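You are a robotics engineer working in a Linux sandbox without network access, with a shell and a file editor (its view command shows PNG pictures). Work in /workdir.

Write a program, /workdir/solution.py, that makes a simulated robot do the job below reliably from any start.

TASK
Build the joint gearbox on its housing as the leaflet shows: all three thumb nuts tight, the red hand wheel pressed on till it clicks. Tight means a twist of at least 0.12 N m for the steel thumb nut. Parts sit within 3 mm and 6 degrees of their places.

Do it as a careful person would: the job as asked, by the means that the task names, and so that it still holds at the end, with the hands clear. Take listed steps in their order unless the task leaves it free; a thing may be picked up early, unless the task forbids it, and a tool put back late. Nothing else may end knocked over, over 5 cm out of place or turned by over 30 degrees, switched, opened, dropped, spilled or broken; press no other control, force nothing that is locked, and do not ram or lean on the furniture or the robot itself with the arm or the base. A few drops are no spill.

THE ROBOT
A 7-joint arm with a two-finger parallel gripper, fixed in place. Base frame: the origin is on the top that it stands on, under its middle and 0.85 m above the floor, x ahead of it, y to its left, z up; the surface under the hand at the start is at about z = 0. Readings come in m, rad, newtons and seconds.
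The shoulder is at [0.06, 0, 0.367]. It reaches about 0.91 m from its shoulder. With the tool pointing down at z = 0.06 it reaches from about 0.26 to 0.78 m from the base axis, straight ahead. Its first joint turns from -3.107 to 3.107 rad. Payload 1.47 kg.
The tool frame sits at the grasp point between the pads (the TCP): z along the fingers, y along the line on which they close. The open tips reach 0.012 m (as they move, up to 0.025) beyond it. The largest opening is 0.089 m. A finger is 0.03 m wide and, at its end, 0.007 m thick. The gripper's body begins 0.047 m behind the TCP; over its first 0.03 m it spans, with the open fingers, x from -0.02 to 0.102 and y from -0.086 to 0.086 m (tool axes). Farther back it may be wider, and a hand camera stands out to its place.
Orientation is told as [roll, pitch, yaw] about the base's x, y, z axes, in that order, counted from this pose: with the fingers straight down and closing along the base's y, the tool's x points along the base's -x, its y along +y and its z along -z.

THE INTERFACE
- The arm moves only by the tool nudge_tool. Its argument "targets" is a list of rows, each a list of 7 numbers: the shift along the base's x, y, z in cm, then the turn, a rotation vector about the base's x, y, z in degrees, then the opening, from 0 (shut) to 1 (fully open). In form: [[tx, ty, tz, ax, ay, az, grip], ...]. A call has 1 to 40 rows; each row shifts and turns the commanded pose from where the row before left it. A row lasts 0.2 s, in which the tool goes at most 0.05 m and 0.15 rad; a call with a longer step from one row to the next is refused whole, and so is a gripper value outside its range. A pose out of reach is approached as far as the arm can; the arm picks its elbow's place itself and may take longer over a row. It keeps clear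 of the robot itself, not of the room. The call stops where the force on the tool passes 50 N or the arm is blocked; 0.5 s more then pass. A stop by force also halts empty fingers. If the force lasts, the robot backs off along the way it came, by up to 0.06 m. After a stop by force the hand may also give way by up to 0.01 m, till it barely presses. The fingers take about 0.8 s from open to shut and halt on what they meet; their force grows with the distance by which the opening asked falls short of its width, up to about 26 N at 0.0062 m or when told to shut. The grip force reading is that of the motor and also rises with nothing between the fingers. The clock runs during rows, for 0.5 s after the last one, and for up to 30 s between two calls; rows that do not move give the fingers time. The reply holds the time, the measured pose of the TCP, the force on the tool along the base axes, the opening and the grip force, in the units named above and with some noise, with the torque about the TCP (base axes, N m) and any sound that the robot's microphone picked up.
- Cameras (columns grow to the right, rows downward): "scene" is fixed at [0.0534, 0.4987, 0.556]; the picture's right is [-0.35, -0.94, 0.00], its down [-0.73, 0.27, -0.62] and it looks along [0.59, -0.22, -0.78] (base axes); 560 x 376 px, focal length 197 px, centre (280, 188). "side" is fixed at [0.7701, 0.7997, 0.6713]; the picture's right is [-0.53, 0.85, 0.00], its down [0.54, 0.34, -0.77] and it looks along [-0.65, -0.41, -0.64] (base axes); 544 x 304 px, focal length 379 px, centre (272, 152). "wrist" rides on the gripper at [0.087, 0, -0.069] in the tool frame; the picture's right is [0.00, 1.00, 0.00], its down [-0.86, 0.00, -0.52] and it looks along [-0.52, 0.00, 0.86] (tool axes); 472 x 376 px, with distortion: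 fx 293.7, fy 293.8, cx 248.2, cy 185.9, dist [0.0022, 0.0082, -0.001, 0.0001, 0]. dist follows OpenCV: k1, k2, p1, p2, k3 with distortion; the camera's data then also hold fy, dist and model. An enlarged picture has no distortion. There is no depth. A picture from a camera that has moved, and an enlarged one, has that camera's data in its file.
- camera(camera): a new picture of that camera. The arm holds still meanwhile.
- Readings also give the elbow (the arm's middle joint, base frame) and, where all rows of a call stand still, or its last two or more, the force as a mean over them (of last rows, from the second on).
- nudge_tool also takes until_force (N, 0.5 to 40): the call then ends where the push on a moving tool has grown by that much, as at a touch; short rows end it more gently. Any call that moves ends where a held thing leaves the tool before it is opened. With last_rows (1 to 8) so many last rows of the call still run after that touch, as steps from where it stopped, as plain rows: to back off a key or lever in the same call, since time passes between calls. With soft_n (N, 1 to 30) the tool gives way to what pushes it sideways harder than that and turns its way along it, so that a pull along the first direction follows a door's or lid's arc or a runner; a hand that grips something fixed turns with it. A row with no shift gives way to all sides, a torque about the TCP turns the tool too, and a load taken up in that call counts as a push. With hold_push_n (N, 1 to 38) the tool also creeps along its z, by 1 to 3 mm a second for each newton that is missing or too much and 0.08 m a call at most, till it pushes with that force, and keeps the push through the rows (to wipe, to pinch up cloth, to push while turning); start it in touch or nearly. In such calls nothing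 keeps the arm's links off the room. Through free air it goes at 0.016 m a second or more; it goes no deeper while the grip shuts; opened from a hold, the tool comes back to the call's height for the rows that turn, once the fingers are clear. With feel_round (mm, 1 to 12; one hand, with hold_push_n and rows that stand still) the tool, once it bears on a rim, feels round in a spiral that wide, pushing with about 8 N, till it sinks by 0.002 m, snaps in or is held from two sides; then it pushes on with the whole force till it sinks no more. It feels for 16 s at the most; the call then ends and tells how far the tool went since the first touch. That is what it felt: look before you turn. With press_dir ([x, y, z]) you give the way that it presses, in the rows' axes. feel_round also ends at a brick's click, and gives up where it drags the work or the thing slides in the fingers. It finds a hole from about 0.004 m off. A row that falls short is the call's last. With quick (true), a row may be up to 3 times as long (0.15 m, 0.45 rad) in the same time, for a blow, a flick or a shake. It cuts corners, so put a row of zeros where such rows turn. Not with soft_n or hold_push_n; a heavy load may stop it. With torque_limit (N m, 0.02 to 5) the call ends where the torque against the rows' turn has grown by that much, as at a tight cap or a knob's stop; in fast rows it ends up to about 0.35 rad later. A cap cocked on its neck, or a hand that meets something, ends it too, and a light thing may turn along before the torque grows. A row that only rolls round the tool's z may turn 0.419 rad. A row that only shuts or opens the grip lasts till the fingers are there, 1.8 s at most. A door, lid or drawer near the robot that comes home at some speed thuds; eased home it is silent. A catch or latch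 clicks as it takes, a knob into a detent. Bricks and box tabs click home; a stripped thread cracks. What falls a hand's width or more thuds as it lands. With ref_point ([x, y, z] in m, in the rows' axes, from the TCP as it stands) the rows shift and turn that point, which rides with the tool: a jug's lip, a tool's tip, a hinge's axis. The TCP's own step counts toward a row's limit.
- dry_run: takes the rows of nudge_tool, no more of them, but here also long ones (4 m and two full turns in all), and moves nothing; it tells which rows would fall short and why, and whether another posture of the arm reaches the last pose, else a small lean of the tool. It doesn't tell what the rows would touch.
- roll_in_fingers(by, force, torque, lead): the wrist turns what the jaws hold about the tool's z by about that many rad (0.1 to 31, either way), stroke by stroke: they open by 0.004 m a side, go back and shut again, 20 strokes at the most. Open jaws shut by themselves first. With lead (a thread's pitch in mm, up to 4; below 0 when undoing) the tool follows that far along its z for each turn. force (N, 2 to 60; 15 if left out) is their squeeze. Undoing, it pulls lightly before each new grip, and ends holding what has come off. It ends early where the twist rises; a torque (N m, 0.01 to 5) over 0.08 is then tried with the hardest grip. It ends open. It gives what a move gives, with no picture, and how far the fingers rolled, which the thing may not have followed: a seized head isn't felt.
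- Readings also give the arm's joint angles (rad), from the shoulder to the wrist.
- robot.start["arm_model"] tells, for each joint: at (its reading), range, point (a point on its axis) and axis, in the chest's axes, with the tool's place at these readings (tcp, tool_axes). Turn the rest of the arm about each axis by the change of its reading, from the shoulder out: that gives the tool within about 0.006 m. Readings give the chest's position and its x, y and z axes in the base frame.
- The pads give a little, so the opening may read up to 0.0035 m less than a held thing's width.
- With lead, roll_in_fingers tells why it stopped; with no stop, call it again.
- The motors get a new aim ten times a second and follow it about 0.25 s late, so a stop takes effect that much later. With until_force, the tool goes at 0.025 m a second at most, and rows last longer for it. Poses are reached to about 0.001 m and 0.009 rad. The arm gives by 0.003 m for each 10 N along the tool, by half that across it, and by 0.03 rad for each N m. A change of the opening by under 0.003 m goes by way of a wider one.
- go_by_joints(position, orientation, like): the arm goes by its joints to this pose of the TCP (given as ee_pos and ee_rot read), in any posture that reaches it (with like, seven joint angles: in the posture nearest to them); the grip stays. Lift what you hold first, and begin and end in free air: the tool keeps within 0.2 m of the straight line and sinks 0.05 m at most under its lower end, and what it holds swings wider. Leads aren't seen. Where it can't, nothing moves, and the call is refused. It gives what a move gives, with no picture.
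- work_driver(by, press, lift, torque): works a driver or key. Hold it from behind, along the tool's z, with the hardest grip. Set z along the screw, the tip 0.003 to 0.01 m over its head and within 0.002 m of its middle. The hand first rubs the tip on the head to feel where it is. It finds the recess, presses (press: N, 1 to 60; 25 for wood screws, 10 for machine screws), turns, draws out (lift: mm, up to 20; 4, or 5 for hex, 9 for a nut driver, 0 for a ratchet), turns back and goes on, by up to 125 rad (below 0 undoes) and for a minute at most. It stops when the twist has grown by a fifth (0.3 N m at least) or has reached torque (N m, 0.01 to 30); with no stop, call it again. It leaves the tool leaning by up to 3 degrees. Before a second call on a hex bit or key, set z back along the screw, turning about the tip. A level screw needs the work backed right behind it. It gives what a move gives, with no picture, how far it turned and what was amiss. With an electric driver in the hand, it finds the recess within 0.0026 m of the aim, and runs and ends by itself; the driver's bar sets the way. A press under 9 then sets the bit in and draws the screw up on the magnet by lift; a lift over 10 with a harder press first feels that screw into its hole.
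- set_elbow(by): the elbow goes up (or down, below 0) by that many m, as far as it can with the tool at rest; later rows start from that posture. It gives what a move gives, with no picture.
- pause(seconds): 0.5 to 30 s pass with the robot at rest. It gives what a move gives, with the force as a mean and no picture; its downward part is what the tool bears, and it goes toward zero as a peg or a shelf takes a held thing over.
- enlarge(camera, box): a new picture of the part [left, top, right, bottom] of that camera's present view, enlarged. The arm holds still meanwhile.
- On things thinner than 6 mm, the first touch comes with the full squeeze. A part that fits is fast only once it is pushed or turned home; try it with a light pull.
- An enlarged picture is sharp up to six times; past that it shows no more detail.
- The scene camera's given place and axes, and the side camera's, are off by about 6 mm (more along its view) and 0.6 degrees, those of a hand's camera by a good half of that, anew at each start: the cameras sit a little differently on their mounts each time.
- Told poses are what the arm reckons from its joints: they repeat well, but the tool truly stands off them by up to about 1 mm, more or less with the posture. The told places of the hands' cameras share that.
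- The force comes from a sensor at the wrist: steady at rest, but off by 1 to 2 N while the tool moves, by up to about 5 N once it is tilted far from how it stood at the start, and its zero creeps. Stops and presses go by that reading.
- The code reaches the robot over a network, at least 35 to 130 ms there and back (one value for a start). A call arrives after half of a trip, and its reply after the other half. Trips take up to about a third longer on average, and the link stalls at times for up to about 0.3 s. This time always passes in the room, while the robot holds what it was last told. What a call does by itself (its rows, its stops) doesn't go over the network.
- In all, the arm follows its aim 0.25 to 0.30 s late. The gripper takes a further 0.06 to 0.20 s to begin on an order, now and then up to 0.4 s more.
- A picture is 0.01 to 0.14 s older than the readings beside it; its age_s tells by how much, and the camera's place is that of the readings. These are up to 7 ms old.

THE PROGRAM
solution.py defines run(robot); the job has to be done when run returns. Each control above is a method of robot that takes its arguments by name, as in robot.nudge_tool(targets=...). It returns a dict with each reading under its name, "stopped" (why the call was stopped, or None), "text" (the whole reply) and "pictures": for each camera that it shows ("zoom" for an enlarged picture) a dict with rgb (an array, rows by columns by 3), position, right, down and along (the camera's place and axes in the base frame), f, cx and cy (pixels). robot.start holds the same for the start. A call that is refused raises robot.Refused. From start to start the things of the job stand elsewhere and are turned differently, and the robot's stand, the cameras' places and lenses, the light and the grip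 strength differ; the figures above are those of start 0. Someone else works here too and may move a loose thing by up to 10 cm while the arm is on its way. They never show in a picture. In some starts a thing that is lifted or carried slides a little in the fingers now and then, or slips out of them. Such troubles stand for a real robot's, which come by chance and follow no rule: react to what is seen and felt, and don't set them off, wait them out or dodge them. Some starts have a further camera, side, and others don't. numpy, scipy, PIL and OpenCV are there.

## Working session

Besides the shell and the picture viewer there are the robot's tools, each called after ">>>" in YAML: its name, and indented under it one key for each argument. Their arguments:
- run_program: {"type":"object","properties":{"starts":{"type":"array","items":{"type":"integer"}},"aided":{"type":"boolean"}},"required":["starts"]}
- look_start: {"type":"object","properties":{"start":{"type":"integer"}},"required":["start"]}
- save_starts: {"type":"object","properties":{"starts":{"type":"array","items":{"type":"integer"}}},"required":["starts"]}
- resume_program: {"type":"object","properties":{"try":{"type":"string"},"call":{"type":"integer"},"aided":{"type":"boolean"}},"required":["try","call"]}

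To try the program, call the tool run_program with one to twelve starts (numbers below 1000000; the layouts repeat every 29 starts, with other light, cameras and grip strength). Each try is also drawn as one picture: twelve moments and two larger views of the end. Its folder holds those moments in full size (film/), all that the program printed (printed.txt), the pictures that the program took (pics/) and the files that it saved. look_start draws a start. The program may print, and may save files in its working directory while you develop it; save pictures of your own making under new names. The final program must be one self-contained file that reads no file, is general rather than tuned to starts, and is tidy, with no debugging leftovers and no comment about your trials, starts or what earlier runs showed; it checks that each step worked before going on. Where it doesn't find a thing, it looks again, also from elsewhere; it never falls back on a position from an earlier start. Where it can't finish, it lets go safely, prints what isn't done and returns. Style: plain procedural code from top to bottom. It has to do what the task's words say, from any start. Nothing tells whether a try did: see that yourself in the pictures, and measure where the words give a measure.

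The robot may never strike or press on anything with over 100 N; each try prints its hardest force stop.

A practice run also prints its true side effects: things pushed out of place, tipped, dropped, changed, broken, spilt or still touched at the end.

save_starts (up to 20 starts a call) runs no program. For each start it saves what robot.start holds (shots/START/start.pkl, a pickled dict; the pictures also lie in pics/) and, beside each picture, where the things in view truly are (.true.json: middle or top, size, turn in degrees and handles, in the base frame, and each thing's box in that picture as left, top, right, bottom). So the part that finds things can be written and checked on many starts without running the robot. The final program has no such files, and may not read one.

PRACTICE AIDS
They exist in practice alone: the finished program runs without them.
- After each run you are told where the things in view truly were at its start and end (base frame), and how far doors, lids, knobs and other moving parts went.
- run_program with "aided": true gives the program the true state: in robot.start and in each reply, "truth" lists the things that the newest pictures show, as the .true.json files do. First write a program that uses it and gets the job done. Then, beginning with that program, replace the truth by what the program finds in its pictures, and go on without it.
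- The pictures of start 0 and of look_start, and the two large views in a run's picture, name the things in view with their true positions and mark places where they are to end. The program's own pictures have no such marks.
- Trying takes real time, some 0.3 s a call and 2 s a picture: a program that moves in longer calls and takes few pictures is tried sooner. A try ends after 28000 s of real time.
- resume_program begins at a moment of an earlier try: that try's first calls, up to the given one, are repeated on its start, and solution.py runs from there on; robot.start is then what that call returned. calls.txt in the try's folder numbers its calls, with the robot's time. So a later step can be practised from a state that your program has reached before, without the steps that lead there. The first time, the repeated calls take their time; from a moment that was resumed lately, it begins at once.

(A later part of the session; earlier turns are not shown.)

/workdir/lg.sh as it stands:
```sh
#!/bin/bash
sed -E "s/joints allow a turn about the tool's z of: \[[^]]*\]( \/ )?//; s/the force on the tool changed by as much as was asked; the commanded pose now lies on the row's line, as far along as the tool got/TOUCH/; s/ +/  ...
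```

>>> run_program:
  starts: [63,65,70,79,85,64,69,86,74,68,81,61]

```text
start 63: the program ran to its end; ended at 1064 s after 805 calls; force stops 0; side effects: none; picture: runs/013_start63/film.png
truly, at the start (base frame, m): red cam shaft middle [0.121, 0.547, 0.027], turned -86.0 degrees; ball bearing middle [0.149, 0.307, 0.024], turned 151.0 degrees; brass roller middle [0.209, 0.599, 0.028], turned -135.0 degrees; brass roller middle [0.375, 0.479, 0.028], turned -63.0 degrees; brass roller middle [0.388, 0.628, 0.01], turned -49.0 degrees; brass roller middle [0.367, 0.525, 0.028], turned -61.0 degrees; brass roller middle [0.339, 0.631, 0.007], turned 0.0 degrees; brass roller middle [0.161, 0.351, 0.028], turned 172.0 degrees; brass roller middle [0.356, 0.557, 0.028], turned 57.0 degrees; brass roller middle [0.19, 0.543, 0.028], turned -20.0 degrees; brass roller middle [0.301, 0.489, 0.028], turned 149.0 degrees; blue lobed disc middle [0.197, 0.165, 0.028], turned -70.0 degrees; cover ring middle [0.32, 0.075, 0.03], turned -90.0 degrees; yellow output flange middle [0.195, 0.055, 0.037], turned -90.0 degrees; steel thumb nut middle [0.183, 0.634, 0.007], turned -106.0 degrees; steel thumb nut middle [0.271, 0.635, 0.007], turned 3.0 degrees
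truly, at the end (base frame, m): red cam shaft middle [0.268, 0.31, 0.065], turned -3.0 degrees; ball bearing middle [0.268, 0.31, 0.044], turned 137.0 degrees; brass roller middle [0.239, 0.355, 0.048], turned -150.0 degrees; brass roller middle [0.216, 0.292, 0.048], turned -61.0 degrees; brass roller middle [0.317, 0.31, 0.048], turned -123.0 degrees; brass roller middle [0.274, 0.259, 0.048], turned -76.0 degrees; brass roller middle [0.274, 0.361, 0.048], turned 33.0 degrees; brass roller middle [0.305, 0.343, 0.048], turned -34.0 degrees; brass roller middle [0.305, 0.277, 0.048], turned 46.0 degrees; brass roller middle [0.216, 0.328, 0.048], turned -37.0 degrees; brass roller middle [0.239, 0.265, 0.048], turned 148.0 degrees; blue lobed disc middle [0.268, 0.31, 0.048], turned -90.0 degrees; cover ring middle [0.265, 0.31, 0.062], turned -50.0 degrees; yellow output flange middle [0.265, 0.31, 0.059], turned -90.0 degrees; steel thumb nut middle [0.317, 0.31, 0.073], turned -76.0 degrees; steel thumb nut middle [0.239, 0.355, 0.073], turned 41.0 degrees
The gearbox is built.

start 65: the program ran to its end; ended at 1018 s after 809 calls; force stops 0; side effects: none; picture: runs/013_start65/film.png
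truly, at the start (base frame, m): red cam shaft middle [0.106, 0.455, 0.008], turned 94.0 degrees; ball bearing middle [0.299, 0.019, 0.006], turned -31.0 degrees; brass roller middle [0.412, 0.577, 0.01], turned 152.0 degrees; brass roller middle [0.345, 0.536, 0.028], turned -153.0 degrees; brass roller middle [0.379, 0.656, 0.028], turned -43.0 degrees; brass roller middle [0.185, 0.496, 0.028], turned 85.0 degrees; brass roller middle [0.383, 0.509, 0.028], turned 135.0 degrees; brass roller middle [0.408, 0.267, 0.01], turned 67.0 degrees; brass roller middle [0.251, 0.592, 0.028], turned -132.0 degrees; brass roller middle [0.377, 0.389, 0.028], turned -157.0 degrees; brass roller middle [0.118, 0.64, 0.01], turned -174.0 degrees; blue lobed disc middle [0.197, 0.215, 0.028], turned -70.0 degrees; cover ring middle [0.32, 0.125, 0.03], turned -90.0 degrees; yellow output flange middle [0.109, 0.355, 0.019], turned -33.0 degrees; steel thumb nut middle [0.42, 0.633, 0.007], turned -117.0 degrees; steel thumb nut middle [0.295, 0.68, 0.011], turned 154.0 degrees
truly, at the end (base frame, m): red cam shaft middle [0.268, 0.36, 0.065], turned -1.0 degrees; ball bearing middle [0.268, 0.36, 0.044], turned 60.0 degrees; brass roller middle [0.239, 0.405, 0.048], turned 145.0 degrees; brass roller middle [0.217, 0.378, 0.048], turned -141.0 degrees; brass roller middle [0.305, 0.393, 0.048], turned -48.0 degrees; brass roller middle [0.274, 0.308, 0.048], turned 75.0 degrees; brass roller middle [0.305, 0.326, 0.048], turned 146.0 degrees; brass roller middle [0.216, 0.342, 0.048], turned 93.0 degrees; brass roller middle [0.317, 0.359, 0.048], turned -154.0 degrees; brass roller middle [0.239, 0.315, 0.048], turned -139.0 degrees; brass roller middle [0.274, 0.411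, 0.048], turned 158.0 degrees; blue lobed disc middle [0.268, 0.359, 0.048], turned -90.0 degrees; cover ring middle [0.265, 0.36, 0.062], turned -50.0 degrees; yellow output flange middle [0.265, 0.36, 0.059], turned 0.0 degrees; steel thumb nut middle [0.317, 0.359, 0.073], turned -131.0 degrees; steel thumb nut middle [0.239, 0.405, 0.073], turned -48.0 degrees
The gearbox is built.

start 70: the program ran to its end; ended at 1039 s after 813 calls; force stops 0; side effects: none; picture: runs/013_start70/film.png
truly, at the start (base frame, m): red cam shaft middle [0.316, 0.503, 0.045], turned -172.0 degrees; ball bearing middle [0.357, 0.401, 0.006], turned -11.0 degrees; brass roller middle [0.219, 0.542, 0.028], turned -176.0 degrees; brass roller middle [0.073, 0.547, 0.01], turned -167.0 degrees; brass roller middle [0.051, 0.349, 0.01], turned 147.0 degrees; brass roller middle [0.194, 0.73, 0.007], turned 0.0 degrees; brass roller middle [0.184, 0.595, 0.028], turned 83.0 degrees; brass roller middle [0.139, 0.776, 0.01], turned 34.0 degrees; brass roller middle [0.061, 0.397, 0.01], turned -84.0 degrees; brass roller middle [0.049, 0.702, 0.01], turned 4.0 degrees; brass roller middle [0.313, 0.456, 0.028], turned -59.0 degrees; blue lobed disc middle [0.147, 0.265, 0.028], turned -70.0 degrees; cover ring middle [0.27, 0.175, 0.03], turned -90.0 degrees; yellow output flange middle [0.078, 0.458, 0.027], turned 169.0 degrees; steel thumb nut middle [0.354, 0.554, 0.007], turned -177.0 degrees; steel thumb nut middle [0.319, 0.699, 0.025], turned 38.0 degrees
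truly, at the end (base frame, m): red cam shaft middle [0.219, 0.411, 0.065], turned 1.0 degrees; ball bearing middle [0.218, 0.411, 0.044], turned 2.0 degrees; brass roller middle [0.224, 0.36, 0.048], turned 178.0 degrees; brass roller middle [0.267, 0.411, 0.048], turned 142.0 degrees; brass roller middle [0.255, 0.377, 0.048], turned 121.0 degrees; brass roller middle [0.225, 0.462, 0.048], turned -136.0 degrees; brass roller middle [0.167, 0.428, 0.048], turned 94.0 degrees; brass roller middle [0.255, 0.444, 0.048], turned -48.0 degrees; brass roller middle [0.167, 0.393, 0.048], turned -112.0 degrees; brass roller middle [0.189, 0.456, 0.048], turned -24.0 degrees; brass roller middle [0.189, 0.366, 0.048], turned -49.0 degrees; blue lobed disc middle [0.218, 0.41, 0.048], turned -90.0 degrees; cover ring middle [0.215, 0.41, 0.062], turned -50.0 degrees; yellow output flange middle [0.216, 0.411, 0.059], turned 89.0 degrees; steel thumb nut middle [0.189, 0.365, 0.073], turned -164.0 degrees; steel thumb nut middle [0.19, 0.456, 0.073], turned 19.0 degrees
The gearbox is built.

start 79: the program ran to its end; ended at 885 s after 646 calls; force stops 0; side effects: none; picture: runs/013_start79/film.png
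truly, at the start (base frame, m): red cam shaft middle [0.159, 0.509, 0.045], turned -30.0 degrees; ball bearing middle [0.428, 0.363, 0.006], turned -67.0 degrees; brass roller middle [0.405, 0.641, 0.007], turned -87.0 degrees; brass roller middle [0.323, 0.514, 0.028], turned 47.0 degrees; brass roller middle [0.228, 0.285, 0.028], turned 81.0 degrees; brass roller middle [0.412, 0.441, 0.01], turned 5.0 degrees; brass roller middle [0.077, 0.642, 0.01], turned 89.0 degrees; brass roller middle [0.397, 0.746, 0.01], turned 36.0 degrees; brass roller middle [0.199, 0.752, 0.007], turned 170.0 degrees; brass roller middle [0.379, 0.435, 0.028], turned 156.0 degrees; brass roller middle [0.211, 0.69, 0.028], turned 161.0 degrees; blue lobed disc middle [0.103, 0.317, 0.02], turned 14.0 degrees; cover ring middle [0.32, 0.175, 0.03], turned -90.0 degrees; yellow output flange middle [0.195, 0.155, 0.037], turned -90.0 degrees; steel thumb nut middle [0.124, 0.418, 0.007], turned -104.0 degrees; steel thumb nut middle [0.22, 0.595, 0.025], turned -94.0 degrees
truly, at the end (base frame, m): red cam shaft middle [0.269, 0.41, 0.065], turned 0.0 degrees; ball bearing middle [0.268, 0.409, 0.044], turned -54.0 degrees; brass roller middle [0.305, 0.443, 0.048], turned -48.0 degrees; brass roller middle [0.274, 0.358, 0.048], turned 65.0 degrees; brass roller middle [0.217, 0.392, 0.048], turned 94.0 degrees; brass roller middle [0.305, 0.376, 0.048], turned -10.0 degrees; brass roller middle [0.317, 0.409, 0.048], turned 69.0 degrees; brass roller middle [0.24, 0.454, 0.048], turned -67.0 degrees; brass roller middle [0.274, 0.46, 0.048], turned -167.0 degrees; brass roller middle [0.239, 0.364, 0.048], turned 157.0 degrees; brass roller middle [0.217, 0.427, 0.048], turned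 161.0 degrees; blue lobed disc middle [0.268, 0.409, 0.048], turned 0.0 degrees; cover ring middle [0.265, 0.409, 0.062], turned -50.0 degrees; yellow output flange middle [0.266, 0.41, 0.059], turned -91.0 degrees; steel thumb nut middle [0.239, 0.364, 0.073], turned -123.0 degrees; steel thumb nut middle [0.317, 0.409, 0.073], turned -108.0 degrees
The gearbox is built.

start 85: the program ran to its end; ended at 806 s after 629 calls; force stops 0; side effects: none; picture: runs/013_start85/film.png
truly, at the start (base frame, m): red cam shaft middle [0.082, 0.397, 0.027], turned 106.0 degrees; ball bearing middle [0.368, 0.252, 0.024], turned 158.0 degrees; brass roller middle [0.358, 0.696, 0.01], turned 157.0 degrees; brass roller middle [0.358, 0.592, 0.028], turned -70.0 degrees; brass roller middle [0.409, 0.49, 0.01], turned -60.0 degrees; brass roller middle [0.099, 0.592, 0.01], turned 157.0 degrees; brass roller middle [0.156, 0.465, 0.028], turned 53.0 degrees; brass roller middle [0.114, 0.671, 0.01], turned -172.0 degrees; brass roller middle [0.282, 0.519, 0.028], turned 82.0 degrees; brass roller middle [0.17, 0.553, 0.028], turned 108.0 degrees; brass roller middle [0.299, 0.24, 0.028], turned 157.0 degrees; blue lobed disc middle [0.105, 0.283, 0.02], turned 10.0 degrees; cover ring middle [0.32, 0.125, 0.03], turned -90.0 degrees; yellow output flange middle [0.195, 0.105, 0.037], turned -90.0 degrees; steel thumb nut middle [0.434, 0.663, 0.007], turned -25.0 degrees; steel thumb nut middle [0.114, 0.552, 0.007], turned 92.0 degrees
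truly, at the end (base frame, m): red cam shaft middle [0.268, 0.36, 0.065], turned -13.0 degrees; ball bearing middle [0.268, 0.36, 0.044], turned -171.0 degrees; brass roller middle [0.274, 0.412, 0.048], turned -37.0 degrees; brass roller middle [0.317, 0.36, 0.048], turned -93.0 degrees; brass roller middle [0.305, 0.326, 0.048], turned -70.0 degrees; brass roller middle [0.239, 0.406, 0.048], turned 130.0 degrees; brass roller middle [0.274, 0.309, 0.048], turned 17.0 degrees; brass roller middle [0.305, 0.393, 0.048], turned 154.0 degrees; brass roller middle [0.216, 0.343, 0.048], turned 87.0 degrees; brass roller middle [0.216, 0.378, 0.048], turned 109.0 degrees; brass roller middle [0.239, 0.315, 0.048], turned 157.0 degrees; blue lobed disc middle [0.268, 0.36, 0.048], turned -90.0 degrees; cover ring middle [0.264, 0.36, 0.062], turned -50.0 degrees; yellow output flange middle [0.266, 0.36, 0.059], turned -90.0 degrees; steel thumb nut middle [0.239, 0.405, 0.073], turned 65.0 degrees; steel thumb nut middle [0.317, 0.36, 0.073], turned 73.0 degrees
The gearbox is built.

start 64: the program ran to its end; ended at 807 s after 755 calls; force stops 0; side effects: none; picture: runs/013_start64/film.png
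truly, at the start (base frame, m): red cam shaft middle [0.3, 0.549, 0.045], turned 20.0 degrees; ball bearing middle [0.142, 0.476, 0.024], turned 6.0 degrees; brass roller middle [0.125, 0.714, 0.01], turned -147.0 degrees; brass roller middle [0.404, 0.513, 0.01], turned 107.0 degrees; brass roller middle [0.129, 0.556, 0.01], turned -14.0 degrees; brass roller middle [0.205, 0.567, 0.028], turned -20.0 degrees; brass roller middle [0.085, 0.47, 0.01], turned 156.0 degrees; brass roller middle [0.126, 0.394, 0.01], turned 70.0 degrees; brass roller middle [0.148, 0.743, 0.01], turned -170.0 degrees; brass roller middle [0.366, 0.522, 0.028], turned 156.0 degrees; brass roller middle [0.301, 0.743, 0.007], turned 179.0 degrees; blue lobed disc middle [0.197, 0.265, 0.028], turned -70.0 degrees; cover ring middle [0.32, 0.175, 0.03], turned -90.0 degrees; yellow output flange middle [0.195, 0.155, 0.037], turned -90.0 degrees; steel thumb nut middle [0.369, 0.406, 0.025], turned 57.0 degrees; steel thumb nut middle [0.38, 0.618, 0.025], turned -59.0 degrees
truly, at the end (base frame, m): red cam shaft middle [0.268, 0.41, 0.065], turned 6.0 degrees; ball bearing middle [0.268, 0.41, 0.044], turned -6.0 degrees; brass roller middle [0.317, 0.41, 0.048], turned -172.0 degrees; brass roller middle [0.216, 0.428, 0.048], turned -88.0 degrees; brass roller middle [0.239, 0.455, 0.048], turned -74.0 degrees; brass roller middle [0.216, 0.392, 0.048], turned -36.0 degrees; brass roller middle [0.305, 0.377, 0.048], turned 134.0 degrees; brass roller middle [0.239, 0.365, 0.048], turned 63.0 degrees; brass roller middle [0.305, 0.443, 0.048], turned -171.0 degrees; brass roller middle [0.274, 0.359, 0.048], turned 168.0 degrees; brass roller middle [0.301, 0.743, 0.007],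 turned 179.0 degrees; blue lobed disc middle [0.268, 0.41, 0.048], turned 0.0 degrees; cover ring middle [0.32, 0.175, 0.03], turned -90.0 degrees; yellow output flange middle [0.195, 0.155, 0.037], turned -90.0 degrees; steel thumb nut middle [0.369, 0.406, 0.025], turned 57.0 degrees; steel thumb nut middle [0.38, 0.618, 0.025], turned -59.0 degrees
Not done: roller, ring, nut, nut, nut, flange, wheel

start 69: the program ran to its end; ended at 780 s after 675 calls; force stops 1, the hardest at 50 N; side effects: none; picture: runs/013_start69/film.png
truly, at the start (base frame, m): red cam shaft middle [0.343, 0.542, 0.045], turned 42.0 degrees; ball bearing middle [0.369, 0.443, 0.024], turned 93.0 degrees; brass roller middle [0.1, 0.609, 0.01], turned -58.0 degrees; brass roller middle [0.109, 0.357, 0.01], turned -141.0 degrees; brass roller middle [0.299, 0.425, 0.028], turned -155.0 degrees; brass roller middle [0.41, 0.392, 0.01], turned 132.0 degrees; brass roller middle [0.109, 0.657, 0.01], turned -30.0 degrees; brass roller middle [0.131, 0.389, 0.01], turned 87.0 degrees; brass roller middle [0.265, 0.635, 0.007], turned -180.0 degrees; brass roller middle [0.332, 0.64, 0.01], turned 153.0 degrees; brass roller middle [0.304, 0.166, 0.028], turned 18.0 degrees; blue lobed disc middle [0.125, 0.278, 0.024], turned -94.0 degrees; cover ring middle [0.32, 0.075, 0.03], turned -90.0 degrees; yellow output flange middle [0.195, 0.055, 0.037], turned -90.0 degrees; steel thumb nut middle [0.187, 0.575, 0.025], turned -116.0 degrees; steel thumb nut middle [0.366, 0.388, 0.025], turned -89.0 degrees
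truly, at the end (base frame, m): red cam shaft middle [0.268, 0.31, 0.065], turned 2.0 degrees; ball bearing middle [0.269, 0.31, 0.044], turned 110.0 degrees; brass roller middle [0.317, 0.31, 0.048], turned -81.0 degrees; brass roller middle [0.274, 0.259, 0.048], turned -162.0 degrees; brass roller middle [0.239, 0.265, 0.048], turned -153.0 degrees; brass roller middle [0.305, 0.277, 0.048], turned 143.0 degrees; brass roller middle [0.274, 0.361, 0.048], turned -70.0 degrees; brass roller middle [0.216, 0.328, 0.048], turned 72.0 degrees; brass roller middle [0.265, 0.634, 0.007], turned 180.0 degrees; brass roller middle [0.239, 0.355, 0.048], turned -165.0 degrees; brass roller middle [0.216, 0.292, 0.048], turned 32.0 degrees; blue lobed disc middle [0.268, 0.31, 0.048], turned 180.0 degrees; cover ring middle [0.32, 0.075, 0.03], turned -90.0 degrees; yellow output flange middle [0.195, 0.055, 0.037], turned -90.0 degrees; steel thumb nut middle [0.187, 0.575, 0.025], turned -116.0 degrees; steel thumb nut middle [0.366, 0.388, 0.025], turned -89.0 degrees
Not done: roller, ring, nut, nut, nut, flange, wheel

start 86: the program ran to its end; ended at 1029 s after 803 calls; force stops 0; side effects: none; picture: runs/013_start86/film.png
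truly, at the start (base frame, m): red cam shaft middle [0.115, 0.503, 0.027], turned 47.0 degrees; ball bearing middle [0.407, 0.527, 0.016], turned -87.0 degrees; brass roller middle [0.318, 0.727, 0.01], turned 135.0 degrees; brass roller middle [0.13, 0.619, 0.007], turned -89.0 degrees; brass roller middle [0.308, 0.548, 0.028], turned 67.0 degrees; brass roller middle [0.259, 0.734, 0.01], turned 56.0 degrees; brass roller middle [0.106, 0.626, 0.01], turned -139.0 degrees; brass roller middle [0.364, 0.339, 0.028], turned 117.0 degrees; brass roller middle [0.399, 0.669, 0.01], turned -121.0 degrees; brass roller middle [0.206, 0.684, 0.028], turned 81.0 degrees; brass roller middle [0.397, 0.633, 0.01], turned -60.0 degrees; blue lobed disc middle [0.197, 0.265, 0.028], turned -70.0 degrees; cover ring middle [0.32, 0.175, 0.03], turned -90.0 degrees; yellow output flange middle [0.195, 0.155, 0.037], turned -90.0 degrees; steel thumb nut middle [0.379, 0.426, 0.025], turned -87.0 degrees; steel thumb nut middle [0.352, 0.597, 0.025], turned -156.0 degrees
truly, at the end (base frame, m): red cam shaft middle [0.269, 0.41, 0.065], turned -3.0 degrees; ball bearing middle [0.268, 0.41, 0.044], turned -109.0 degrees; brass roller middle [0.318, 0.409, 0.048], turned -154.0 degrees; brass roller middle [0.274, 0.461, 0.048], turned 52.0 degrees; brass roller middle [0.274, 0.359, 0.048], turned 46.0 degrees; brass roller middle [0.305, 0.443, 0.048], turned 161.0 degrees; brass roller middle [0.305, 0.376, 0.048], turned -165.0 degrees; brass roller middle [0.239, 0.364, 0.048], turned 116.0 degrees; brass roller middle [0.24, 0.454, 0.048], turned 179.0 degrees; brass roller middle [0.217, 0.428, 0.048], turned 79.0 degrees; brass roller middle [0.216, 0.392, 0.048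], turned 120.0 degrees; blue lobed disc middle [0.268, 0.409, 0.048], turned -91.0 degrees; cover ring middle [0.266, 0.409, 0.062], turned -50.0 degrees; yellow output flange middle [0.266, 0.41, 0.059], turned -92.0 degrees; steel thumb nut middle [0.239, 0.365, 0.073], turned -72.0 degrees; steel thumb nut middle [0.239, 0.455, 0.073], turned -159.0 degrees
The gearbox is built.

start 74: the program ran to its end; ended at 955 s after 724 calls; force stops 0; side effects: none; picture: runs/013_start74/film.png
truly, at the start (base frame, m): red cam shaft middle [0.33, 0.104, 0.045], turned 15.0 degrees; ball bearing middle [0.184, 0.067, 0.006], turned -7.0 degrees; brass roller middle [0.583, 0.359, 0.01], turned -1.0 degrees; brass roller middle [0.614, 0.195, 0.028], turned -169.0 degrees; brass roller middle [0.588, 0.163, 0.028], turned 70.0 degrees; brass roller middle [0.558, 0.138, 0.028], turned -166.0 degrees; brass roller middle [0.266, 0.14, 0.01], turned -15.0 degrees; brass roller middle [0.432, 0.255, 0.007], turned -135.0 degrees; brass roller middle [0.646, 0.221, 0.028], turned -171.0 degrees; brass roller middle [0.508, 0.067, 0.028], turned 94.0 degrees; brass roller middle [0.343, -0.097, 0.028], turned 56.0 degrees; blue lobed disc middle [0.256, -0.023, 0.028], turned -115.0 degrees; cover ring middle [0.279, -0.173, 0.03], turned -135.0 degrees; yellow output flange middle [0.177, -0.099, 0.037], turned -135.0 degrees; steel thumb nut middle [0.635, 0.34, 0.007], turned -158.0 degrees; steel thumb nut middle [0.592, 0.115, 0.025], turned -138.0 degrees
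truly, at the end (base frame, m): red cam shaft middle [0.409, 0.029, 0.065], turned -47.0 degrees; ball bearing middle [0.408, 0.03, 0.044], turned 53.0 degrees; brass roller middle [0.458, 0.027, 0.048], turned -36.0 degrees; brass roller middle [0.42, 0.082, 0.048], turned -162.0 degrees; brass roller middle [0.411, -0.02, 0.048], turned 56.0 degrees; brass roller middle [0.385, 0.079, 0.048], turned -165.0 degrees; brass roller middle [0.377, -0.011, 0.048], turned -31.0 degrees; brass roller middle [0.449, 0.062, 0.048], turned -46.0 degrees; brass roller middle [0.443, -0.005, 0.048], turned 168.0 degrees; brass roller middle [0.356, 0.018, 0.048], turned 70.0 degrees; brass roller middle [0.359, 0.054, 0.048], turned 93.0 degrees; blue lobed disc middle [0.408, 0.029, 0.048], turned -135.0 degrees; cover ring middle [0.405, 0.032, 0.062], turned -95.0 degrees; yellow output flange middle [0.407, 0.031, 0.059], turned -45.0 degrees; steel thumb nut middle [0.443, -0.005, 0.073], turned 172.0 degrees; steel thumb nut middle [0.356, 0.018, 0.073], turned -153.0 degrees
The gearbox is built.

start 68: the program ran to its end; ended at 983 s after 788 calls; force stops 0; side effects: none; picture: runs/013_start68/film.png
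truly, at the start (base frame, m): red cam shaft middle [0.15, 0.482, 0.045], turned 34.0 degrees; ball bearing middle [0.167, 0.424, 0.024], turned -80.0 degrees; brass roller middle [0.382, 0.435, 0.028], turned -91.0 degrees; brass roller middle [0.389, 0.468, 0.028], turned 151.0 degrees; brass roller middle [0.178, 0.652, 0.01], turned -177.0 degrees; brass roller middle [0.409, 0.383, 0.01], turned 148.0 degrees; brass roller middle [0.29, 0.211, 0.028], turned 44.0 degrees; brass roller middle [0.41, 0.517, 0.01], turned 3.0 degrees; brass roller middle [0.169, 0.275, 0.028], turned 95.0 degrees; brass roller middle [0.097, 0.546, 0.01], turned -36.0 degrees; brass roller middle [0.095, 0.471, 0.01], turned -94.0 degrees; blue lobed disc middle [0.197, 0.165, 0.028], turned -70.0 degrees; cover ring middle [0.32, 0.075, 0.03], turned -90.0 degrees; yellow output flange middle [0.122, 0.336, 0.027], turned 155.0 degrees; steel thumb nut middle [0.128, 0.656, 0.007], turned 152.0 degrees; steel thumb nut middle [0.264, 0.458, 0.025], turned 9.0 degrees
truly, at the end (base frame, m): red cam shaft middle [0.268, 0.31, 0.065], turned 0.0 degrees; ball bearing middle [0.268, 0.31, 0.044], turned -108.0 degrees; brass roller middle [0.216, 0.328, 0.048], turned -76.0 degrees; brass roller middle [0.305, 0.276, 0.048], turned 126.0 degrees; brass roller middle [0.305, 0.343, 0.048], turned 175.0 degrees; brass roller middle [0.274, 0.258, 0.048], turned 144.0 degrees; brass roller middle [0.239, 0.264, 0.048], turned 70.0 degrees; brass roller middle [0.317, 0.309, 0.048], turned -7.0 degrees; brass roller middle [0.216, 0.292, 0.048], turned 110.0 degrees; brass roller middle [0.274, 0.361, 0.048], turned -77.0 degrees; brass roller middle [0.239, 0.355, 0.048], turned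 -116.0 degrees; blue lobed disc middle [0.268, 0.31, 0.048], turned -90.0 degrees; cover ring middle [0.266, 0.309, 0.062], turned -50.0 degrees; yellow output flange middle [0.265, 0.309, 0.059], turned 89.0 degrees; steel thumb nut middle [0.317, 0.309, 0.073], turned 123.0 degrees; steel thumb nut middle [0.239, 0.264, 0.073], turned 9.0 degrees
The gearbox is built.

start 81: the program ran to its end; ended at 823 s after 616 calls; force stops 0; side effects: none; picture: runs/013_start81/film.png
truly, at the start (base frame, m): red cam shaft middle [0.105, 0.566, 0.009], turned 94.0 degrees; ball bearing middle [0.384, 0.256, 0.024], turned -140.0 degrees; brass roller middle [0.082, 0.329, 0.01], turned -38.0 degrees; brass roller middle [0.411, 0.435, 0.01], turned 119.0 degrees; brass roller middle [0.373, 0.381, 0.028], turned -163.0 degrees; brass roller middle [0.35, 0.636, 0.01], turned 129.0 degrees; brass roller middle [0.137, 0.647, 0.01], turned -103.0 degrees; brass roller middle [0.146, 0.586, 0.028], turned -94.0 degrees; brass roller middle [0.122, 0.457, 0.007], turned -91.0 degrees; brass roller middle [0.143, 0.416, 0.028], turned -163.0 degrees; blue lobed disc middle [0.197, 0.165, 0.028], turned -70.0 degrees; cover ring middle [0.32, 0.075, 0.03], turned -90.0 degrees; yellow output flange middle [0.195, 0.055, 0.037], turned -90.0 degrees; steel thumb nut middle [0.245, 0.492, 0.025], turned 17.0 degrees; steel thumb nut middle [0.406, 0.587, 0.01], turned -52.0 degrees; steel thumb nut middle [0.225, 0.571, 0.025], turned 175.0 degrees
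truly, at the end (base frame, m): red cam shaft middle [0.268, 0.31, 0.065], turned 7.0 degrees; ball bearing middle [0.268, 0.309, 0.044], turned -121.0 degrees; brass roller middle [0.216, 0.327, 0.048], turned -44.0 degrees; brass roller middle [0.275, 0.258, 0.048], turned 71.0 degrees; brass roller middle [0.305, 0.276, 0.048], turned 110.0 degrees; brass roller middle [0.239, 0.264, 0.048], turned -170.0 degrees; brass roller middle [0.274, 0.361, 0.048], turned 147.0 degrees; brass roller middle [0.305, 0.343, 0.048], turned -137.0 degrees; brass roller middle [0.318, 0.309, 0.048], turned -124.0 degrees; brass roller middle [0.239, 0.354, 0.048], turned -46.0 degrees; brass roller middle [0.217, 0.291, 0.048], turned 165.0 degrees; blue lobed disc middle [0.268, 0.309, 0.048], turned -90.0 degrees; cover ring middle [0.266, 0.309, 0.062], turned -50.0 degrees; yellow output flange middle [0.266, 0.31, 0.059], turned -90.0 degrees; steel thumb nut middle [0.24, 0.264, 0.073], turned 7.0 degrees; steel thumb nut middle [0.317, 0.31, 0.073], turned -101.0 degrees
The gearbox is built.

start 61: the program ran to its end; ended at 859 s after 603 calls; force stops 0; side effects: none; picture: runs/013_start61/film.png
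truly, at the start (base frame, m): red cam shaft middle [0.301, 0.598, 0.045], turned -32.0 degrees; ball bearing middle [0.4, 0.381, 0.016], turned 54.0 degrees; brass roller middle [0.262, 0.508, 0.028], turned -78.0 degrees; brass roller middle [0.224, 0.576, 0.028], turned 113.0 degrees; brass roller middle [0.146, 0.501, 0.028], turned -90.0 degrees; brass roller middle [0.2, 0.538, 0.028], turned 98.0 degrees; brass roller middle [0.357, 0.508, 0.028], turned 68.0 degrees; brass roller middle [0.082, 0.523, 0.01], turned -48.0 degrees; brass roller middle [0.092, 0.737, 0.01], turned 28.0 degrees; brass roller middle [0.398, 0.727, 0.01], turned -79.0 degrees; brass roller middle [0.389, 0.662, 0.028], turned -82.0 degrees; blue lobed disc middle [0.197, 0.265, 0.028], turned -70.0 degrees; cover ring middle [0.32, 0.175, 0.03], turned -90.0 degrees; yellow output flange middle [0.195, 0.155, 0.037], turned -90.0 degrees; steel thumb nut middle [0.402, 0.567, 0.007], turned 156.0 degrees; steel thumb nut middle [0.124, 0.424, 0.007], turned 14.0 degrees
truly, at the end (base frame, m): red cam shaft middle [0.268, 0.409, 0.065], turned -9.0 degrees; ball bearing middle [0.268, 0.409, 0.044], turned -6.0 degrees; brass roller middle [0.216, 0.392, 0.048], turned 27.0 degrees; brass roller middle [0.216, 0.428, 0.048], turned 112.0 degrees; brass roller middle [0.305, 0.376, 0.048], turned -120.0 degrees; brass roller middle [0.274, 0.358, 0.048], turned 92.0 degrees; brass roller middle [0.239, 0.365, 0.048], turned 48.0 degrees; brass roller middle [0.317, 0.41, 0.048], turned -62.0 degrees; brass roller middle [0.274, 0.461, 0.048], turned -2.0 degrees; brass roller middle [0.305, 0.443, 0.048], turned -156.0 degrees; brass roller middle [0.239, 0.455, 0.048],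 turned 159.0 degrees; blue lobed disc middle [0.268, 0.41, 0.048], turned 0.0 degrees; cover ring middle [0.265, 0.41, 0.062], turned -50.0 degrees; yellow output flange middle [0.266, 0.41, 0.059], turned -90.0 degrees; steel thumb nut middle [0.317, 0.41, 0.073], turned 157.0 degrees; steel thumb nut middle [0.239, 0.365, 0.073], turned 7.0 degrees
The gearbox is built.
```

```bash
cd /workdir; cp -r dev old/dev_013; python3 dev/t_odd.py 013_start{64,69} | cut -c1-330; grep -h -B3 -A3 "50 N" runs/013_start69/log.txt | ./lg.sh | cut -c1-420
```

```text
== 013_start64 754|1907 22 moves
  172 BEARING(-122,66,24) t0 l0 s0 c0.2 close.98 g31.2 h.99 o11.9 h.98 o12.4 FELT1.9 seat.84:-0.2
  199 DISC(-67,-144,28) t0 l0 s0 c0.9 close.90 g40.8 h.97 o-0.1 tu0.32 seat.93:-0.0 m1.1
  388 ROLLER(36,333,7) t90 STAGE 90 l112 s23 c10.1 close.68  TOUCHED known 15.4 mapped -1.0 [ 18.8 349.54 44.85] g17.7(0,-1,26) LOOKED for roller [0.3 0.74 0 ] 0.13 4 ['r' 0.86 [300 743 7] 87]
  424 ROLLER(36,333,7) t88 STAGE 90 l112 s25 c10.8 close.86  TOUCHED known 1.8 mapped -1.0 [ 28.53 345.67 20.6 ] g17.7(1,-0,9) LOOKED for roller [0.3 0.74 0 ] 0.13 4 ['r' 0.87 [300 743 7] 89]
  461 ROLLER(36,333,7) t89 STAGE 90 l142 s53 c12.9 close.95  TOUCHED known 7.6 mapped -1.0 [ 49.28 353.06 42.86] g17.7(0,-0,18) LOOKED for roller [0.3 0.74 0 ] 0.13 4 ['r' 0.88 [301 743 7] 89]
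  498 ROLLER(36,333,7) t90 STAGE 90 l112 s23 c12.6  TOUCHED known 15.3 mapped -1.0 [ 45.89 350.84 39.17] g17.7(1,0,26) LOOKED for roller [0.3 0.74 0 ] 0.13 4 ['r' 0.89 [301 743 7] 89]
  533 ROLLER(36,333,7) t90 l60 s30 c8.5 close.81  TOUCHED known 1.4 mapped -1.0 [ 28.14 346.06 20.9 ] g17.7(0,-1,6) LOOKED for roller [0.3 0.74 0 ] 0.13 4 ['r' 0.87 [301 743 8] 87]
  570 ROLLER(36,333,7) t87 STAGE 90 l105 s18 c13.2 close.91  TOUCHED known 4.1 mapped -1.0 [ 27.28 344.48 20.58] g17.7(-0,-1,11) LOOKED for roller [0.3 0.74 0 ] 0.13 4 ['r' 0.87 [300 743 7] 88]
  606 ROLLER(36,333,7) t89 STAGE 90 l112 s24 c14.5  TOUCHED known 15.7 mapped -1.0 [ 45.64 353.19 40.18] g17.7(1,-0,25) LOOKED for roller [0.3 0.74 0 ] 0.13 4 ['r' 0.87 [300 742 7] 89]
  642 ROLLER(36,333,7) t90 STAGE 90 l120 s30 c15.7 close.83  TOUCHED known 15.3 mapped -1.0 [ 27.27 346.7 36.82] g17.7(-0,-1,26) LOOKED for roller [0.3 0.74 0 ] 0.13 4 ['r' 0.87 [300 742 7] 88]
  680 ROLLER(36,333,7) t89 STAGE 90 l142 s54 c14.9 close.97  TOUCHED known 9.9 mapped -1.0 [ 46.04 355.45 45.89] g17.7(0,0,20) LOOKED for roller [0.3 0.74 0 ] 0.13 4 ['r' 0.88 [300 742 7] 89]
  717 ROLLER(36,333,7) t90 l38 s52 c10.9 close.99  TOUCHED known 5.7 mapped -1.0 [ 45.91 350.93 39.83] g17.7(0,-1,16) LOOKED for roller [0.3 0.74 0 ] 0.13 4 ['r' 0.87 [300 743 7] 88]
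== 013_start69 674|1921 22 moves
  192 DISC(-140,-31,23) t18 l0 s18 c1.5 close.91 g40.8 h.87 o11.7 h.90 o-0.1 tu1.87 tu0.36 seat.95:-0.2 m0.4
  349 ROLLER(-155,347,10) t0 l0 s0 c0.8 close.97  TOUCHED known 2.8 mapped 33.8 [-153.5 384.55 46.62] g20.8(-0,1,9) LOOKED for roller [0.11 0.66 0 ] 0.13 4 ['r' 0.79 [109 658 10] 0]
  403 ROLLER(0,324,7) t89 l45 s44 c8.3 close.93  TOUCHED known 18.8 mapped 3.7 [ 18.21 346.11 54.02] g21.3(6,1,30) LOOKED for roller [0.27 0.64 0 ] 0.13 4 ['r' 0.82 [265 635 7] 88]
  444 ROLLER(0,324,7) t89 STAGE 90 l89 s0 c9.1 close.89  TOUCHED known 16.1 mapped 2.5 [ 13.87 340.5 37.76] g18.0(4,-1,31) LOOKED for roller [0.26 0.63 0 ] 0.13 4 ['r' 0.84 [265 635 8] 83]
  481 ROLLER(0,324,8) t84 l52 s31 c9.0 close.63  TOUCHED known -0.4 mapped -1.0 [ 6.52 346.12 27.26] g18.0(-3,-0,11) LOOKED for roller [0.26 0.63 0 ] 0.13 4 ['r' 0.78 [264 635 7] 87]
  522 ROLLER(0,324,7) t88 l45 s43 c10.4 close.97  TOUCHED known 19.3 mapped -1.0 [ 1.65 350.69 54.55] g19.2(11,1,33) LOOKED for roller [0.26 0.63 0 ] 0.13 4 ['r' 0.83 [265 635 7] 87]
  560 ROLLER(0,324,7) t88 STAGE 90 l75 s13 c12.5  TOUCHED known 13.7 mapped -1.0 [ 23.74 342.2 38.48] g19.5(13,-2,29) LOOKED for roller [0.26 0.63 0 ] 0.13 4 ['r' 0.84 [264 635 8] 84]
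  599 ROLLER(0,323,8) t84 STAGE 90 l75 s17 c13.3 close.79  TOUCHED known 0.2 mapped -1.0 [ 13.56 342.41 17.22] g18.5(3,-2,10) LOOKED for roller [0.26 0.63 0 ] 0.13 4 ['r' 0.78 [264 635 8] 86]
  636 ROLLER(0,324,7) t86 l38 s49 c11.7 close.97  TOUCHED known 18.3 mapped -1.0 [ 16.29 341.85 50.1 ] g18.7(6,-1,31) LOOKED for roller [0.26 0.63 0 ] 0.13 4 ['r' 0.84 [264 635 7] 89]
519|1559 still [] [(nut, 0.82)]
519|1564 LOOKED for roller [0.26 0.63 0. ] 0.13 4 [(r, 0.78, array([264., 635., 7.]), 87)]
519|1573 ROLLER [ -0.23 324.31 7.36] tilt 88 STAGE 90 lean 75 slant 13 cost 12.1
522|1591 swing [ 1.26 0.9 -0.02 1.54 0.17 0.51 2.68] [1.25 0.91 0. 1.55 0.15 0.48 2.69] stops so far: 1, the hardest at 50 N / stopped: the force on the tool passed its limit at 50 N (the readings are from after the stop); the commanded pose is now the measured one
522|1599 ROLLER [ -0.23 324.31 7.36] tilt 88 lean 45 slant 43 cost 10.4
526|1617 send {} err [ 2.18 -1.11 2.54] F [ 0.57 -3.64 5.15] w 18.0 stops so far: 1, the hardest at 50 N
527|1619 close roller 0.97 0.89 [ 0.21 -0.04 0.05] [ 0.31 -0. -0.25]
528|1620 send {} err [6.32 0.15 7.86] F [ 3.1 -4.2 10.4] w 19.2 stops so far: 1, the hardest at 50 N
529|1622 send {until_force: 8} err [10.52 0.85 32.96] F [-0.3 -3.2 1.9] w 19.2 stops so far: 1, the hardest at 50 N / stopped in row 4: TOUCH
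529|1622 TOUCHED known 19.3 mapped -1.0 [ 1.65 350.69 54.55]
529|1625 grip 19.2 of 14.0 [-0.3 -3.2 1.9] [10.52 0.85 32.96]
530|1628 send {} err [ 4.77 0.81 -0.91] F [-0.34 -3.26 2.02] w 19.2 stops so far: 1, the hardest at 50 N
531|1629 send {} err [ 4.22 1.65 -0.34] F [0.6 0.5 0.9] w 18.0 stops so far: 1, the hardest at 50 N
560|1667 still [] [(nut, 0.77), (nut, 0.77)]
560|1673 LOOKED for roller [0.26 0.63 0. ] 0.13 4 [(r, 0.83, array([265., 635., 7.]), 87)]
560|1681 ROLLER [ 0.16 324.21 7.39] tilt 88 STAGE 90 lean 75 slant 13 cost 12.5
564|1699 send {} err [ 2.39 -2.83 0.68] F [ 0.58 -9.69 6.05] w 18.5 stops so far: 1, the hardest at 50 N
565|1700 send {} err [ 7.19 -2.33 5.08] F [ 4.1 -10.8 10.5] w 19.5 stops so far: 1, the hardest at 50 N
566|1702 send {until_force: 8} err [13.19 -1.83 28.78] F [-0.3 -3.5 3.3] w 19.5 stops so far: 1, the hardest at 50 N / stopped in row 4: TOUCH
566|1702 TOUCHED known 13.7 mapped -1.0 [ 23.74 342.2 38.48]
566|1704 grip 19.5 of 14.0 [-0.3 -3.5 3.3] [13.19 -1.83 28.78]
567|1707 send {} err [ 7.43 0.6 -2.32] F [-0.29 -4.19 3.48] w 19.5 stops so far: 1, the hardest at 50 N
596|1744 still [] [(nut, 0.75), (nut, 0.78)]
596|1749 LOOKED for roller [0.26 0.63 0. ] 0.13 4 [(r, 0.84, array([264., 635., 8.]), 84)]
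596|1756 ROLLER [ -0. 323.96 8. ] tilt 84 lean 52 slant 32 cost 12.7
599|1774 send {} err [4.69 0.78 4.52] F [ 4.3 -5.4 12.7] w 19.2 stops so far: 1, the hardest at 50 N
599|1781 ROLLER [ -0. 323.96 8. ] tilt 84 STAGE 90 lean 75 slant 17 cost 13.3
604|1796 close roller 0.79 0.86 [ 0.34 -0.4 0.27] [1.56 0.05 1.78]
606|1800 send {until_force: 8} err [ 3.46 -2.41 10.28] F [-0.4 -2.7 -2. ] w 18.5 stops so far: 1, the hardest at 50 N / stopped in row 7: TOUCH
606|1800 TOUCHED known 0.2 mapped -1.0 [ 13.56 342.41 17.22]
606|1800 grip 18.5 of 14.0 [-0.4 -2.7 -2. ] [ 3.46 -2.41 10.28]
607|1801 send {} err [ 0.46 -2.59 0.6 ] F [-0.16 -3.08 -2.38] w 18.5 stops so far: 1, the hardest at 50 N
608|1803 send {} err [ 0.85 -1.02 3.74] F [-0.3 -0.3 0.2] w 18.0 stops so far: 1, the hardest at 50 N
636|1835 still [] [(nut, 0.8)]
636|1840 LOOKED for roller [0.26 0.63 0. ] 0.13 4 [(r, 0.78, array([264., 635., 8.]), 86)]
636|1848 ROLLER [ -0.02 324.06 7.62] tilt 86 lean 38 slant 49 cost 11.7
641|1871 close roller 0.97 0.89 [ 0.1 -0.03 0.06] [0.33 0. 0.26]
642|1872 send {} err [3.23 0.23 6.91] F [ 2.3 -3.9 10.2] w 18.7 stops so far: 1, the hardest at 50 N
643|1874 send {until_force: 8} err [ 6.43 -0.97 31.31] F [-0.1 -3.2 1.3] w 18.7 stops so far: 1, the hardest at 50 N / stopped in row 4: TOUCH
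643|1874 TOUCHED known 18.3 mapped -1.0 [ 16.29 341.85 50.1 ]
643|1876 grip 18.7 of 14.0 [-0.1 -3.2 1.3] [ 6.43 -0.97 31.31]
644|1879 send {} err [ 3.4 -1.18 -0.32] F [-0.2 -3.47 1.29] w 18.7 stops so far: 1, the hardest at 50 N
645|1881 send {} err [3.73 0.83 1.31] F [0.3 0. 0.2] w 18.0 stops so far: 1, the hardest at 50 N
674|1916 still [] [(nut, 0.79), (nut, 0.77)]
674|1921 LOOKED for roller [0.26 0.63 0. ] 0.13 4 [(r, 0.84, array([264., 635., 7.]), 89)]
```

```bash
cd /workdir && python3 dev/t_odd.py 013_start{63,65,70,79,85,86,74,68,81,61} | sed -E 's/LOOKED for [a-z]+ \[[^]]*\]/LOOKED/' | cut -c1-260
```

```text
== 013_start63 804|3097 22 moves
  227 ROLLER(-103,41,28) t0 l0 s0 c1.0 close.98 g13.7 <oints allow a turn about the tool's z of: [1.745, -4.363] / stopp>  SLIPPED [238.45 265.55 118.8 ] LOOKED 0.13 4 []
  269 ROLLER(36,179,28) t0 l0 s0 c0.8 close.01 LOOKED 0.13 4 ['r' 0.77 [281 439 28] 0 'r' 0.52 [426 449 11] 14]
  409 ROLLER(123,318,10) t0 l15 s15 c3.6 close.95 g13.3 h.96 o18.6 seat.95:1.7
  446 ROLLER(160,138,11) t14 l0 s14 c4.7 close.28 LOOKED 0.13 4 ['r' 0.5 [422 479 12] 21]
  481 ROLLER(157,168,11) t21 l15 s22 c5.5 close.26 LOOKED 0.13 4 [] LOOKED for roller [ 0.26 0.56 -0 ] 0.17 4 [] LOOKED for roller [ 0.27 0.31 -0 ] 0.17 4 ['r' 0.84 [166 328 28] 0]
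== 013_start65 808|2982 26 moves
  155 SHAFT(-158,92,8) t96 l30 s66 c3.0 close.94 g12.0  tight way -2.2 1 h.95 o0.6 tu0.18 seat.82:-0.2 m1.1
  195 BEARING(33,-339,4) t11 l8 s19 c1.7  tight way -1.5 2 close.89
  221 DISC(-67,-145,28) t0 l15 s15 c1.2 close.89 g40.0 h.90 o0.1 tu0.87 tu1.19 tu1.19 tu0.41 seat.89:-0.2 m1.0
  286 ROLLER(-79,136,28) t0 l0 s0 c0.7 close.03 LOOKED 0.13 4 ['r' 0.85 [244 493 28] 0]
  571 NUT(30,320,10) t59 STAGE 90 l93 s38 c12.0 close.89  TOUCHED known 16.4 mapped 3.3 [ 7.02 342.54 53.88] g31.5(0,-0,27) LOOKED 0.13 4 ['n' 0.87 [295 680 10] 55]
  607 NUT(30,319,10) t56 STAGE 90 l83 s30 c10.8 close.75  TOUCHED known 19.0 mapped 1.5 [ 8.45 344.14 55.02] g27.5(-1,-1,35) LOOKED 0.13 4 ['n' 0.88 [294 681 11] 56]
  644 NUT(30,320,10) t57 STAGE 90 l77 s22 c12.5 close.83  TOUCHED known 2.0 mapped -1.0 [ 16.22 345.06 23.18] g28.8(1,1,5) LOOKED 0.13 4 ['n' 0.86 [297 681 10] 52]
  681 NUT(32,321,10) t52 STAGE 90 l79 s30 c13.6 close.73 g23.2(0,-1,2) LOOKED 0.07 4 ['n' 0.82 [342 548 29] 89]
  760 FLANGE(-156,-4,19) t0 l0 s0 c0.5 close.92 legs1.4:-31.0 g28.0 h.87 legs2.7:-0.5 o0.2 seat.89:0.9
  781 WHEEL(-185,275,9) t0 l0 s0 c0.4 close.85 g33.5 h.79 o1.7 seat.85:2.1 snap seat.87:0.8
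== 013_start70 812|3100 26 moves
  175 BEARING(141,-6,8) t10 l0 s10 c2.0 close.68
  181 BEARING(139,-8,8) t7 l0 s7 c1.2 close.80 g31.9 h.90 o14.0 h.90 o13.3 FELT2.6 h.97 o0.5 seat.90:0.8
  212 DISC(-67,-144,28) t0 l8 s7 c1.0 close.93 g40.9 h.91 o0.2 tu0.50 tu0.40 seat.91:-0.4 m1.1
  401 ROLLER(-20,320,7) t89 STAGE 90 l75 s14 c10.3 close.90 g14.1 LOOKED 0.07 4 ['r' 0.82 [114 541 25] 88]
  435 ROLLER(-100,130,25) t88 l22 s66 c2.9 close.98 g14.1 <oints allow a turn about the tool's z of: [4.363, -2.094] / stopp>  SLIPPED [179.84 463.57 95.55] LOOKED 0.13 4 ['r' 0.49 [115 448 28] 0]
  476 ROLLER(-99,37,28) t0 l8 s7 c2.5 close.50 LOOKED 0.13 4 ['r' 0.45 [248 442 63] 43]
  509 ROLLER(33,32,63) t43 l15 s28 c1.4 close.42 LOOKED 0.13 4 ['r' 0.56 [114 445 25] 88]
  541 FLANGE(-137,48,28) t26 STAGE 0 l0 s26 c3.8 close.77 legs1.6:-11.2 g27.6
  595 NUT(138,144,7) t0 l0 s0 c0.4 close.89 g21.3 h.87(-0,-0,-2|0,1,-0) o6.8 seat.89:6.6 s6:-12,28,28,28 seat.89:0.1
  733 FLANGE(-190,49,19) t0 l0 s0 c0.2 close.89 legs1.5:-1.0 g27.2 h.91 legs1.5:2.5 o0.4 seat.90:0.5
  753 WHEEL(172,263,9) t0 l8 s8 c0.7 close.00 LOOKED 0.13 4 ['w' 0.91 [419 610 9] 0]
== 013_start79 645|2632 20 moves
  337 ROLLER(132,337,10) t0 l30 s30 c5.3 close.98 g14.0 h.99(1,0,-1|-0,-12,-0) o41.4 h.99 o40.6 FELT-1.1 seat.99:0.3
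  363 ROLLER(140,231,7) t89 STAGE 90 l98 s9 c5.8 close.95 g14.0 LOOKED 0.07 4 ['r' 0.83 [165 538 25] 89]
== 013_start85 628|2411 19 moves
  178 BEARING(102,-107,24) t0 l0 s0 c0.4 close.96 g31.9 h.99 o12.3 h.98 o12.2 FELT1.5 seat.84:0.5
  205 DISC(-159,-77,20) t13 l0 s13 c1.4 close.93 g40.3 h.93 o0.8 tu3.33 tu0.90 tu1.03 tu0.86 tu0.62 tu0.40 seat.94:1.4 m2.1
  576 FLANGE(-70,-254,37) t0 l30 s30 c1.7 close.91 legs3.8:0.0 g27.6 h.91 legs4.9:-0.0 o13.7 h.92 o-0.1 seat.93:0.1
== 013_start86 802|2967 25 moves
  155 SHAFT(-152,90,25) t0 l0 s0 c0.1 close.85 g11.6 h.78 o-0.4 tu0.50 tu0.89 tu0.92 tu0.86 tu0.68 tu0.44 seat.85:-0.1 m1.1
  186 SHAFT(0,0,63) t0 l0 s0 c0.1 close.86 g11.9 h.68(0,-1,-0|0,0,-0) o0.2 tu0.13 seat.85:-0.5 m0.1
  203 BEARING(141,117,15) t90 STAGE 90 l90 s0 c4.9 close.93 g31.9 LOOKED 0.07 4 ['b' 0.62 [ 76 530 16] 89]
  306 ROLLER(42,138,28) t0 l0 s0 c0.7 close.01 LOOKED 0.13 4 ['r' 0.85 [231 516 28] 0]
  448 ROLLER(-5,324,10) t0 l15 s15 c5.5 close.60 LOOKED 0.13 4 ['r' 0.61 [259 734 10] 0]
  480 ROLLER(-5,324,10) t0 l30 s30 c5.8 close.90  TOUCHED known 12.1 mapped 1.7 [ 8.73 341.52 45.66] g20.9(-0,-0,25) LOOKED 0.13 4 ['r' 0.62 [259 734 10] 0]
  668 NUT(87,187,25) t0 l0 s0 c0.2 close.85 g21.2 <oints allow a turn about the tool's z of: [1.92, -4.887] / stoppe>  SLIPPED [345.12 590.03 63.1 ] LOOKED 0.13 4 ['n' 0.78 [353 599 25] 0]
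  753 FLANGE(-70,-254,37) t0 l22 s23 c1.3 close.87 legs2.7:0.0 g27.5 h.84 legs3.5:-2.0 o-0.1 seat.85:0.5
  773 WHEEL(-90,122,27) t0 l0 s0 c0.3 close.87 g33.6 h.84 o1.0 seat.87:1.8 snap seat.85:0.2
== 013_start74 723|2824 22 moves
  360 ROLLER(-139,176,7) t89 l30 s59 c3.6 close.96 g14.0 h.96 o9.5 seat.93:9.4
  379 DISC(2,0,48) t0 l0 s0 c0.5 close.91 g40.4 h.90 o-0.0 tu0.57 tu0.60 tu0.49 tu0.47 seat.91:-0.0 m1.3
  556 NUT(-55,380,7) t0 l7 s8 c1.2 close.90  TOUCHED known 2.0 mapped 15.8 [-36.29 358.47 17.38] g28.8(2,0,7) LOOKED 0.13 4 ['n' 0.81 [635 339 7] 0]
  595 NUT(-55,379,7) t0 l22 s23 c2.3 close.77 g21.6  tight way -6.3 1 h.91 o5.8 seat.84:5.7 s6:-15,20,22,27 seat.89:0.4
  661 WHEEL(149,50,16) t90 STAGE 90 l90 s0 c6.4 close.86 g34.0 LOOKED 0.07 4 ['w' 0.92 [595 112 34] 90]
== 013_start68 787|3163 22 moves
  177 BEARING(-97,114,24) t0 l0 s0 c0.2 close.95 g31.3 h.99 o12.2 h.98 o0.4 seat.83:0.2
  201 DISC(-68,-144,28) t0 l22 s23 c1.6 close.93 g40.7 h.90 o0.4 tu0.61 tu0.60 tu0.96 tu0.41 seat.91:-0.2 m1.3
  379 ROLLER(145,207,10) t0 l0 s0 c0.8 close.96 g13.6 h.99 o18.2 seat.96:10.0
  540 NUT(146,-16,10) t89 STAGE 90 l90 s1 c4.9 close.85 g22.1 LOOKED 0.07 4 ['n' 0.85 [344 500 29] 90]
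  574 NUT(79,190,28) t90 l53 s38 c3.4 close.90 g22.1 h.92 o10.2 h.92 o10.2 FELT9.9 h.92 o12.8 FELT10.6  no goal LOOKED 0.13 4 ['n' 0.77 [239 355 79] 0] seat.86:6.5 s6:-4,23,22,16 seat.84:1.6
  666 NUT(-136,346,7) t0 l0 s0 c0.2 close.89  TOUCHED known 3.0 mapped 29.0 [-141.85 387.24 49.87] g28.8(0,1,13) LOOKED 0.13 4 ['n' 0.83 [128 656 7] 0]
  746 FLANGE(-142,26,27) t26 l0 s26 c0.7 close.83 legs1.6:-19.9 g27.6 h.91 legs2.2:-2.0 o-0.3 seat.84:0.4
== 013_start81 615|2555 19 moves
  194 DISC(-68,-144,28) t0 l22 s22 c1.6 close.89 g40.5 h.91(0,0,-4|-0,-2,-2) o-0.0 tu2.92 tu0.30 seat.92:0.2 m0.6
  492 NUT(141,276,10) t90 STAGE 90 l90 s0 c6.2 close.91 g23.7 LOOKED 0.07 4 ['n' 0.85 [355 499 29] 89]
  522 NUT(90,189,28) t89 l60 s29 c3.4 close.87 g22.0 h.82 o8.9 h.83 o7.8 seat.87:5.2 s6:-3,20,33,26 seat.89:0.5
== 013_start61 602|2630 18 moves
  173 BEARING(134,-28,16) t50 l52 s2 c2.9 close.97 g32.1 h.87(-1,0,0|-0,-4,-0) o12.6 h.86 o11.7 FELT1.3 seat.66:-1.2
  398 RING(54,-234,30) t0 l0 s0 c0.4 close.84 g26.5 h.92(0,-0,-3|0,0,3) o0.1 seat.93:0.3
  574 WHEEL(-67,333,9) t0 l15 s15 c0.7 close.84 g33.6 h.91 o1.3 seat.89:1.7 snap seat.86:0.4
```

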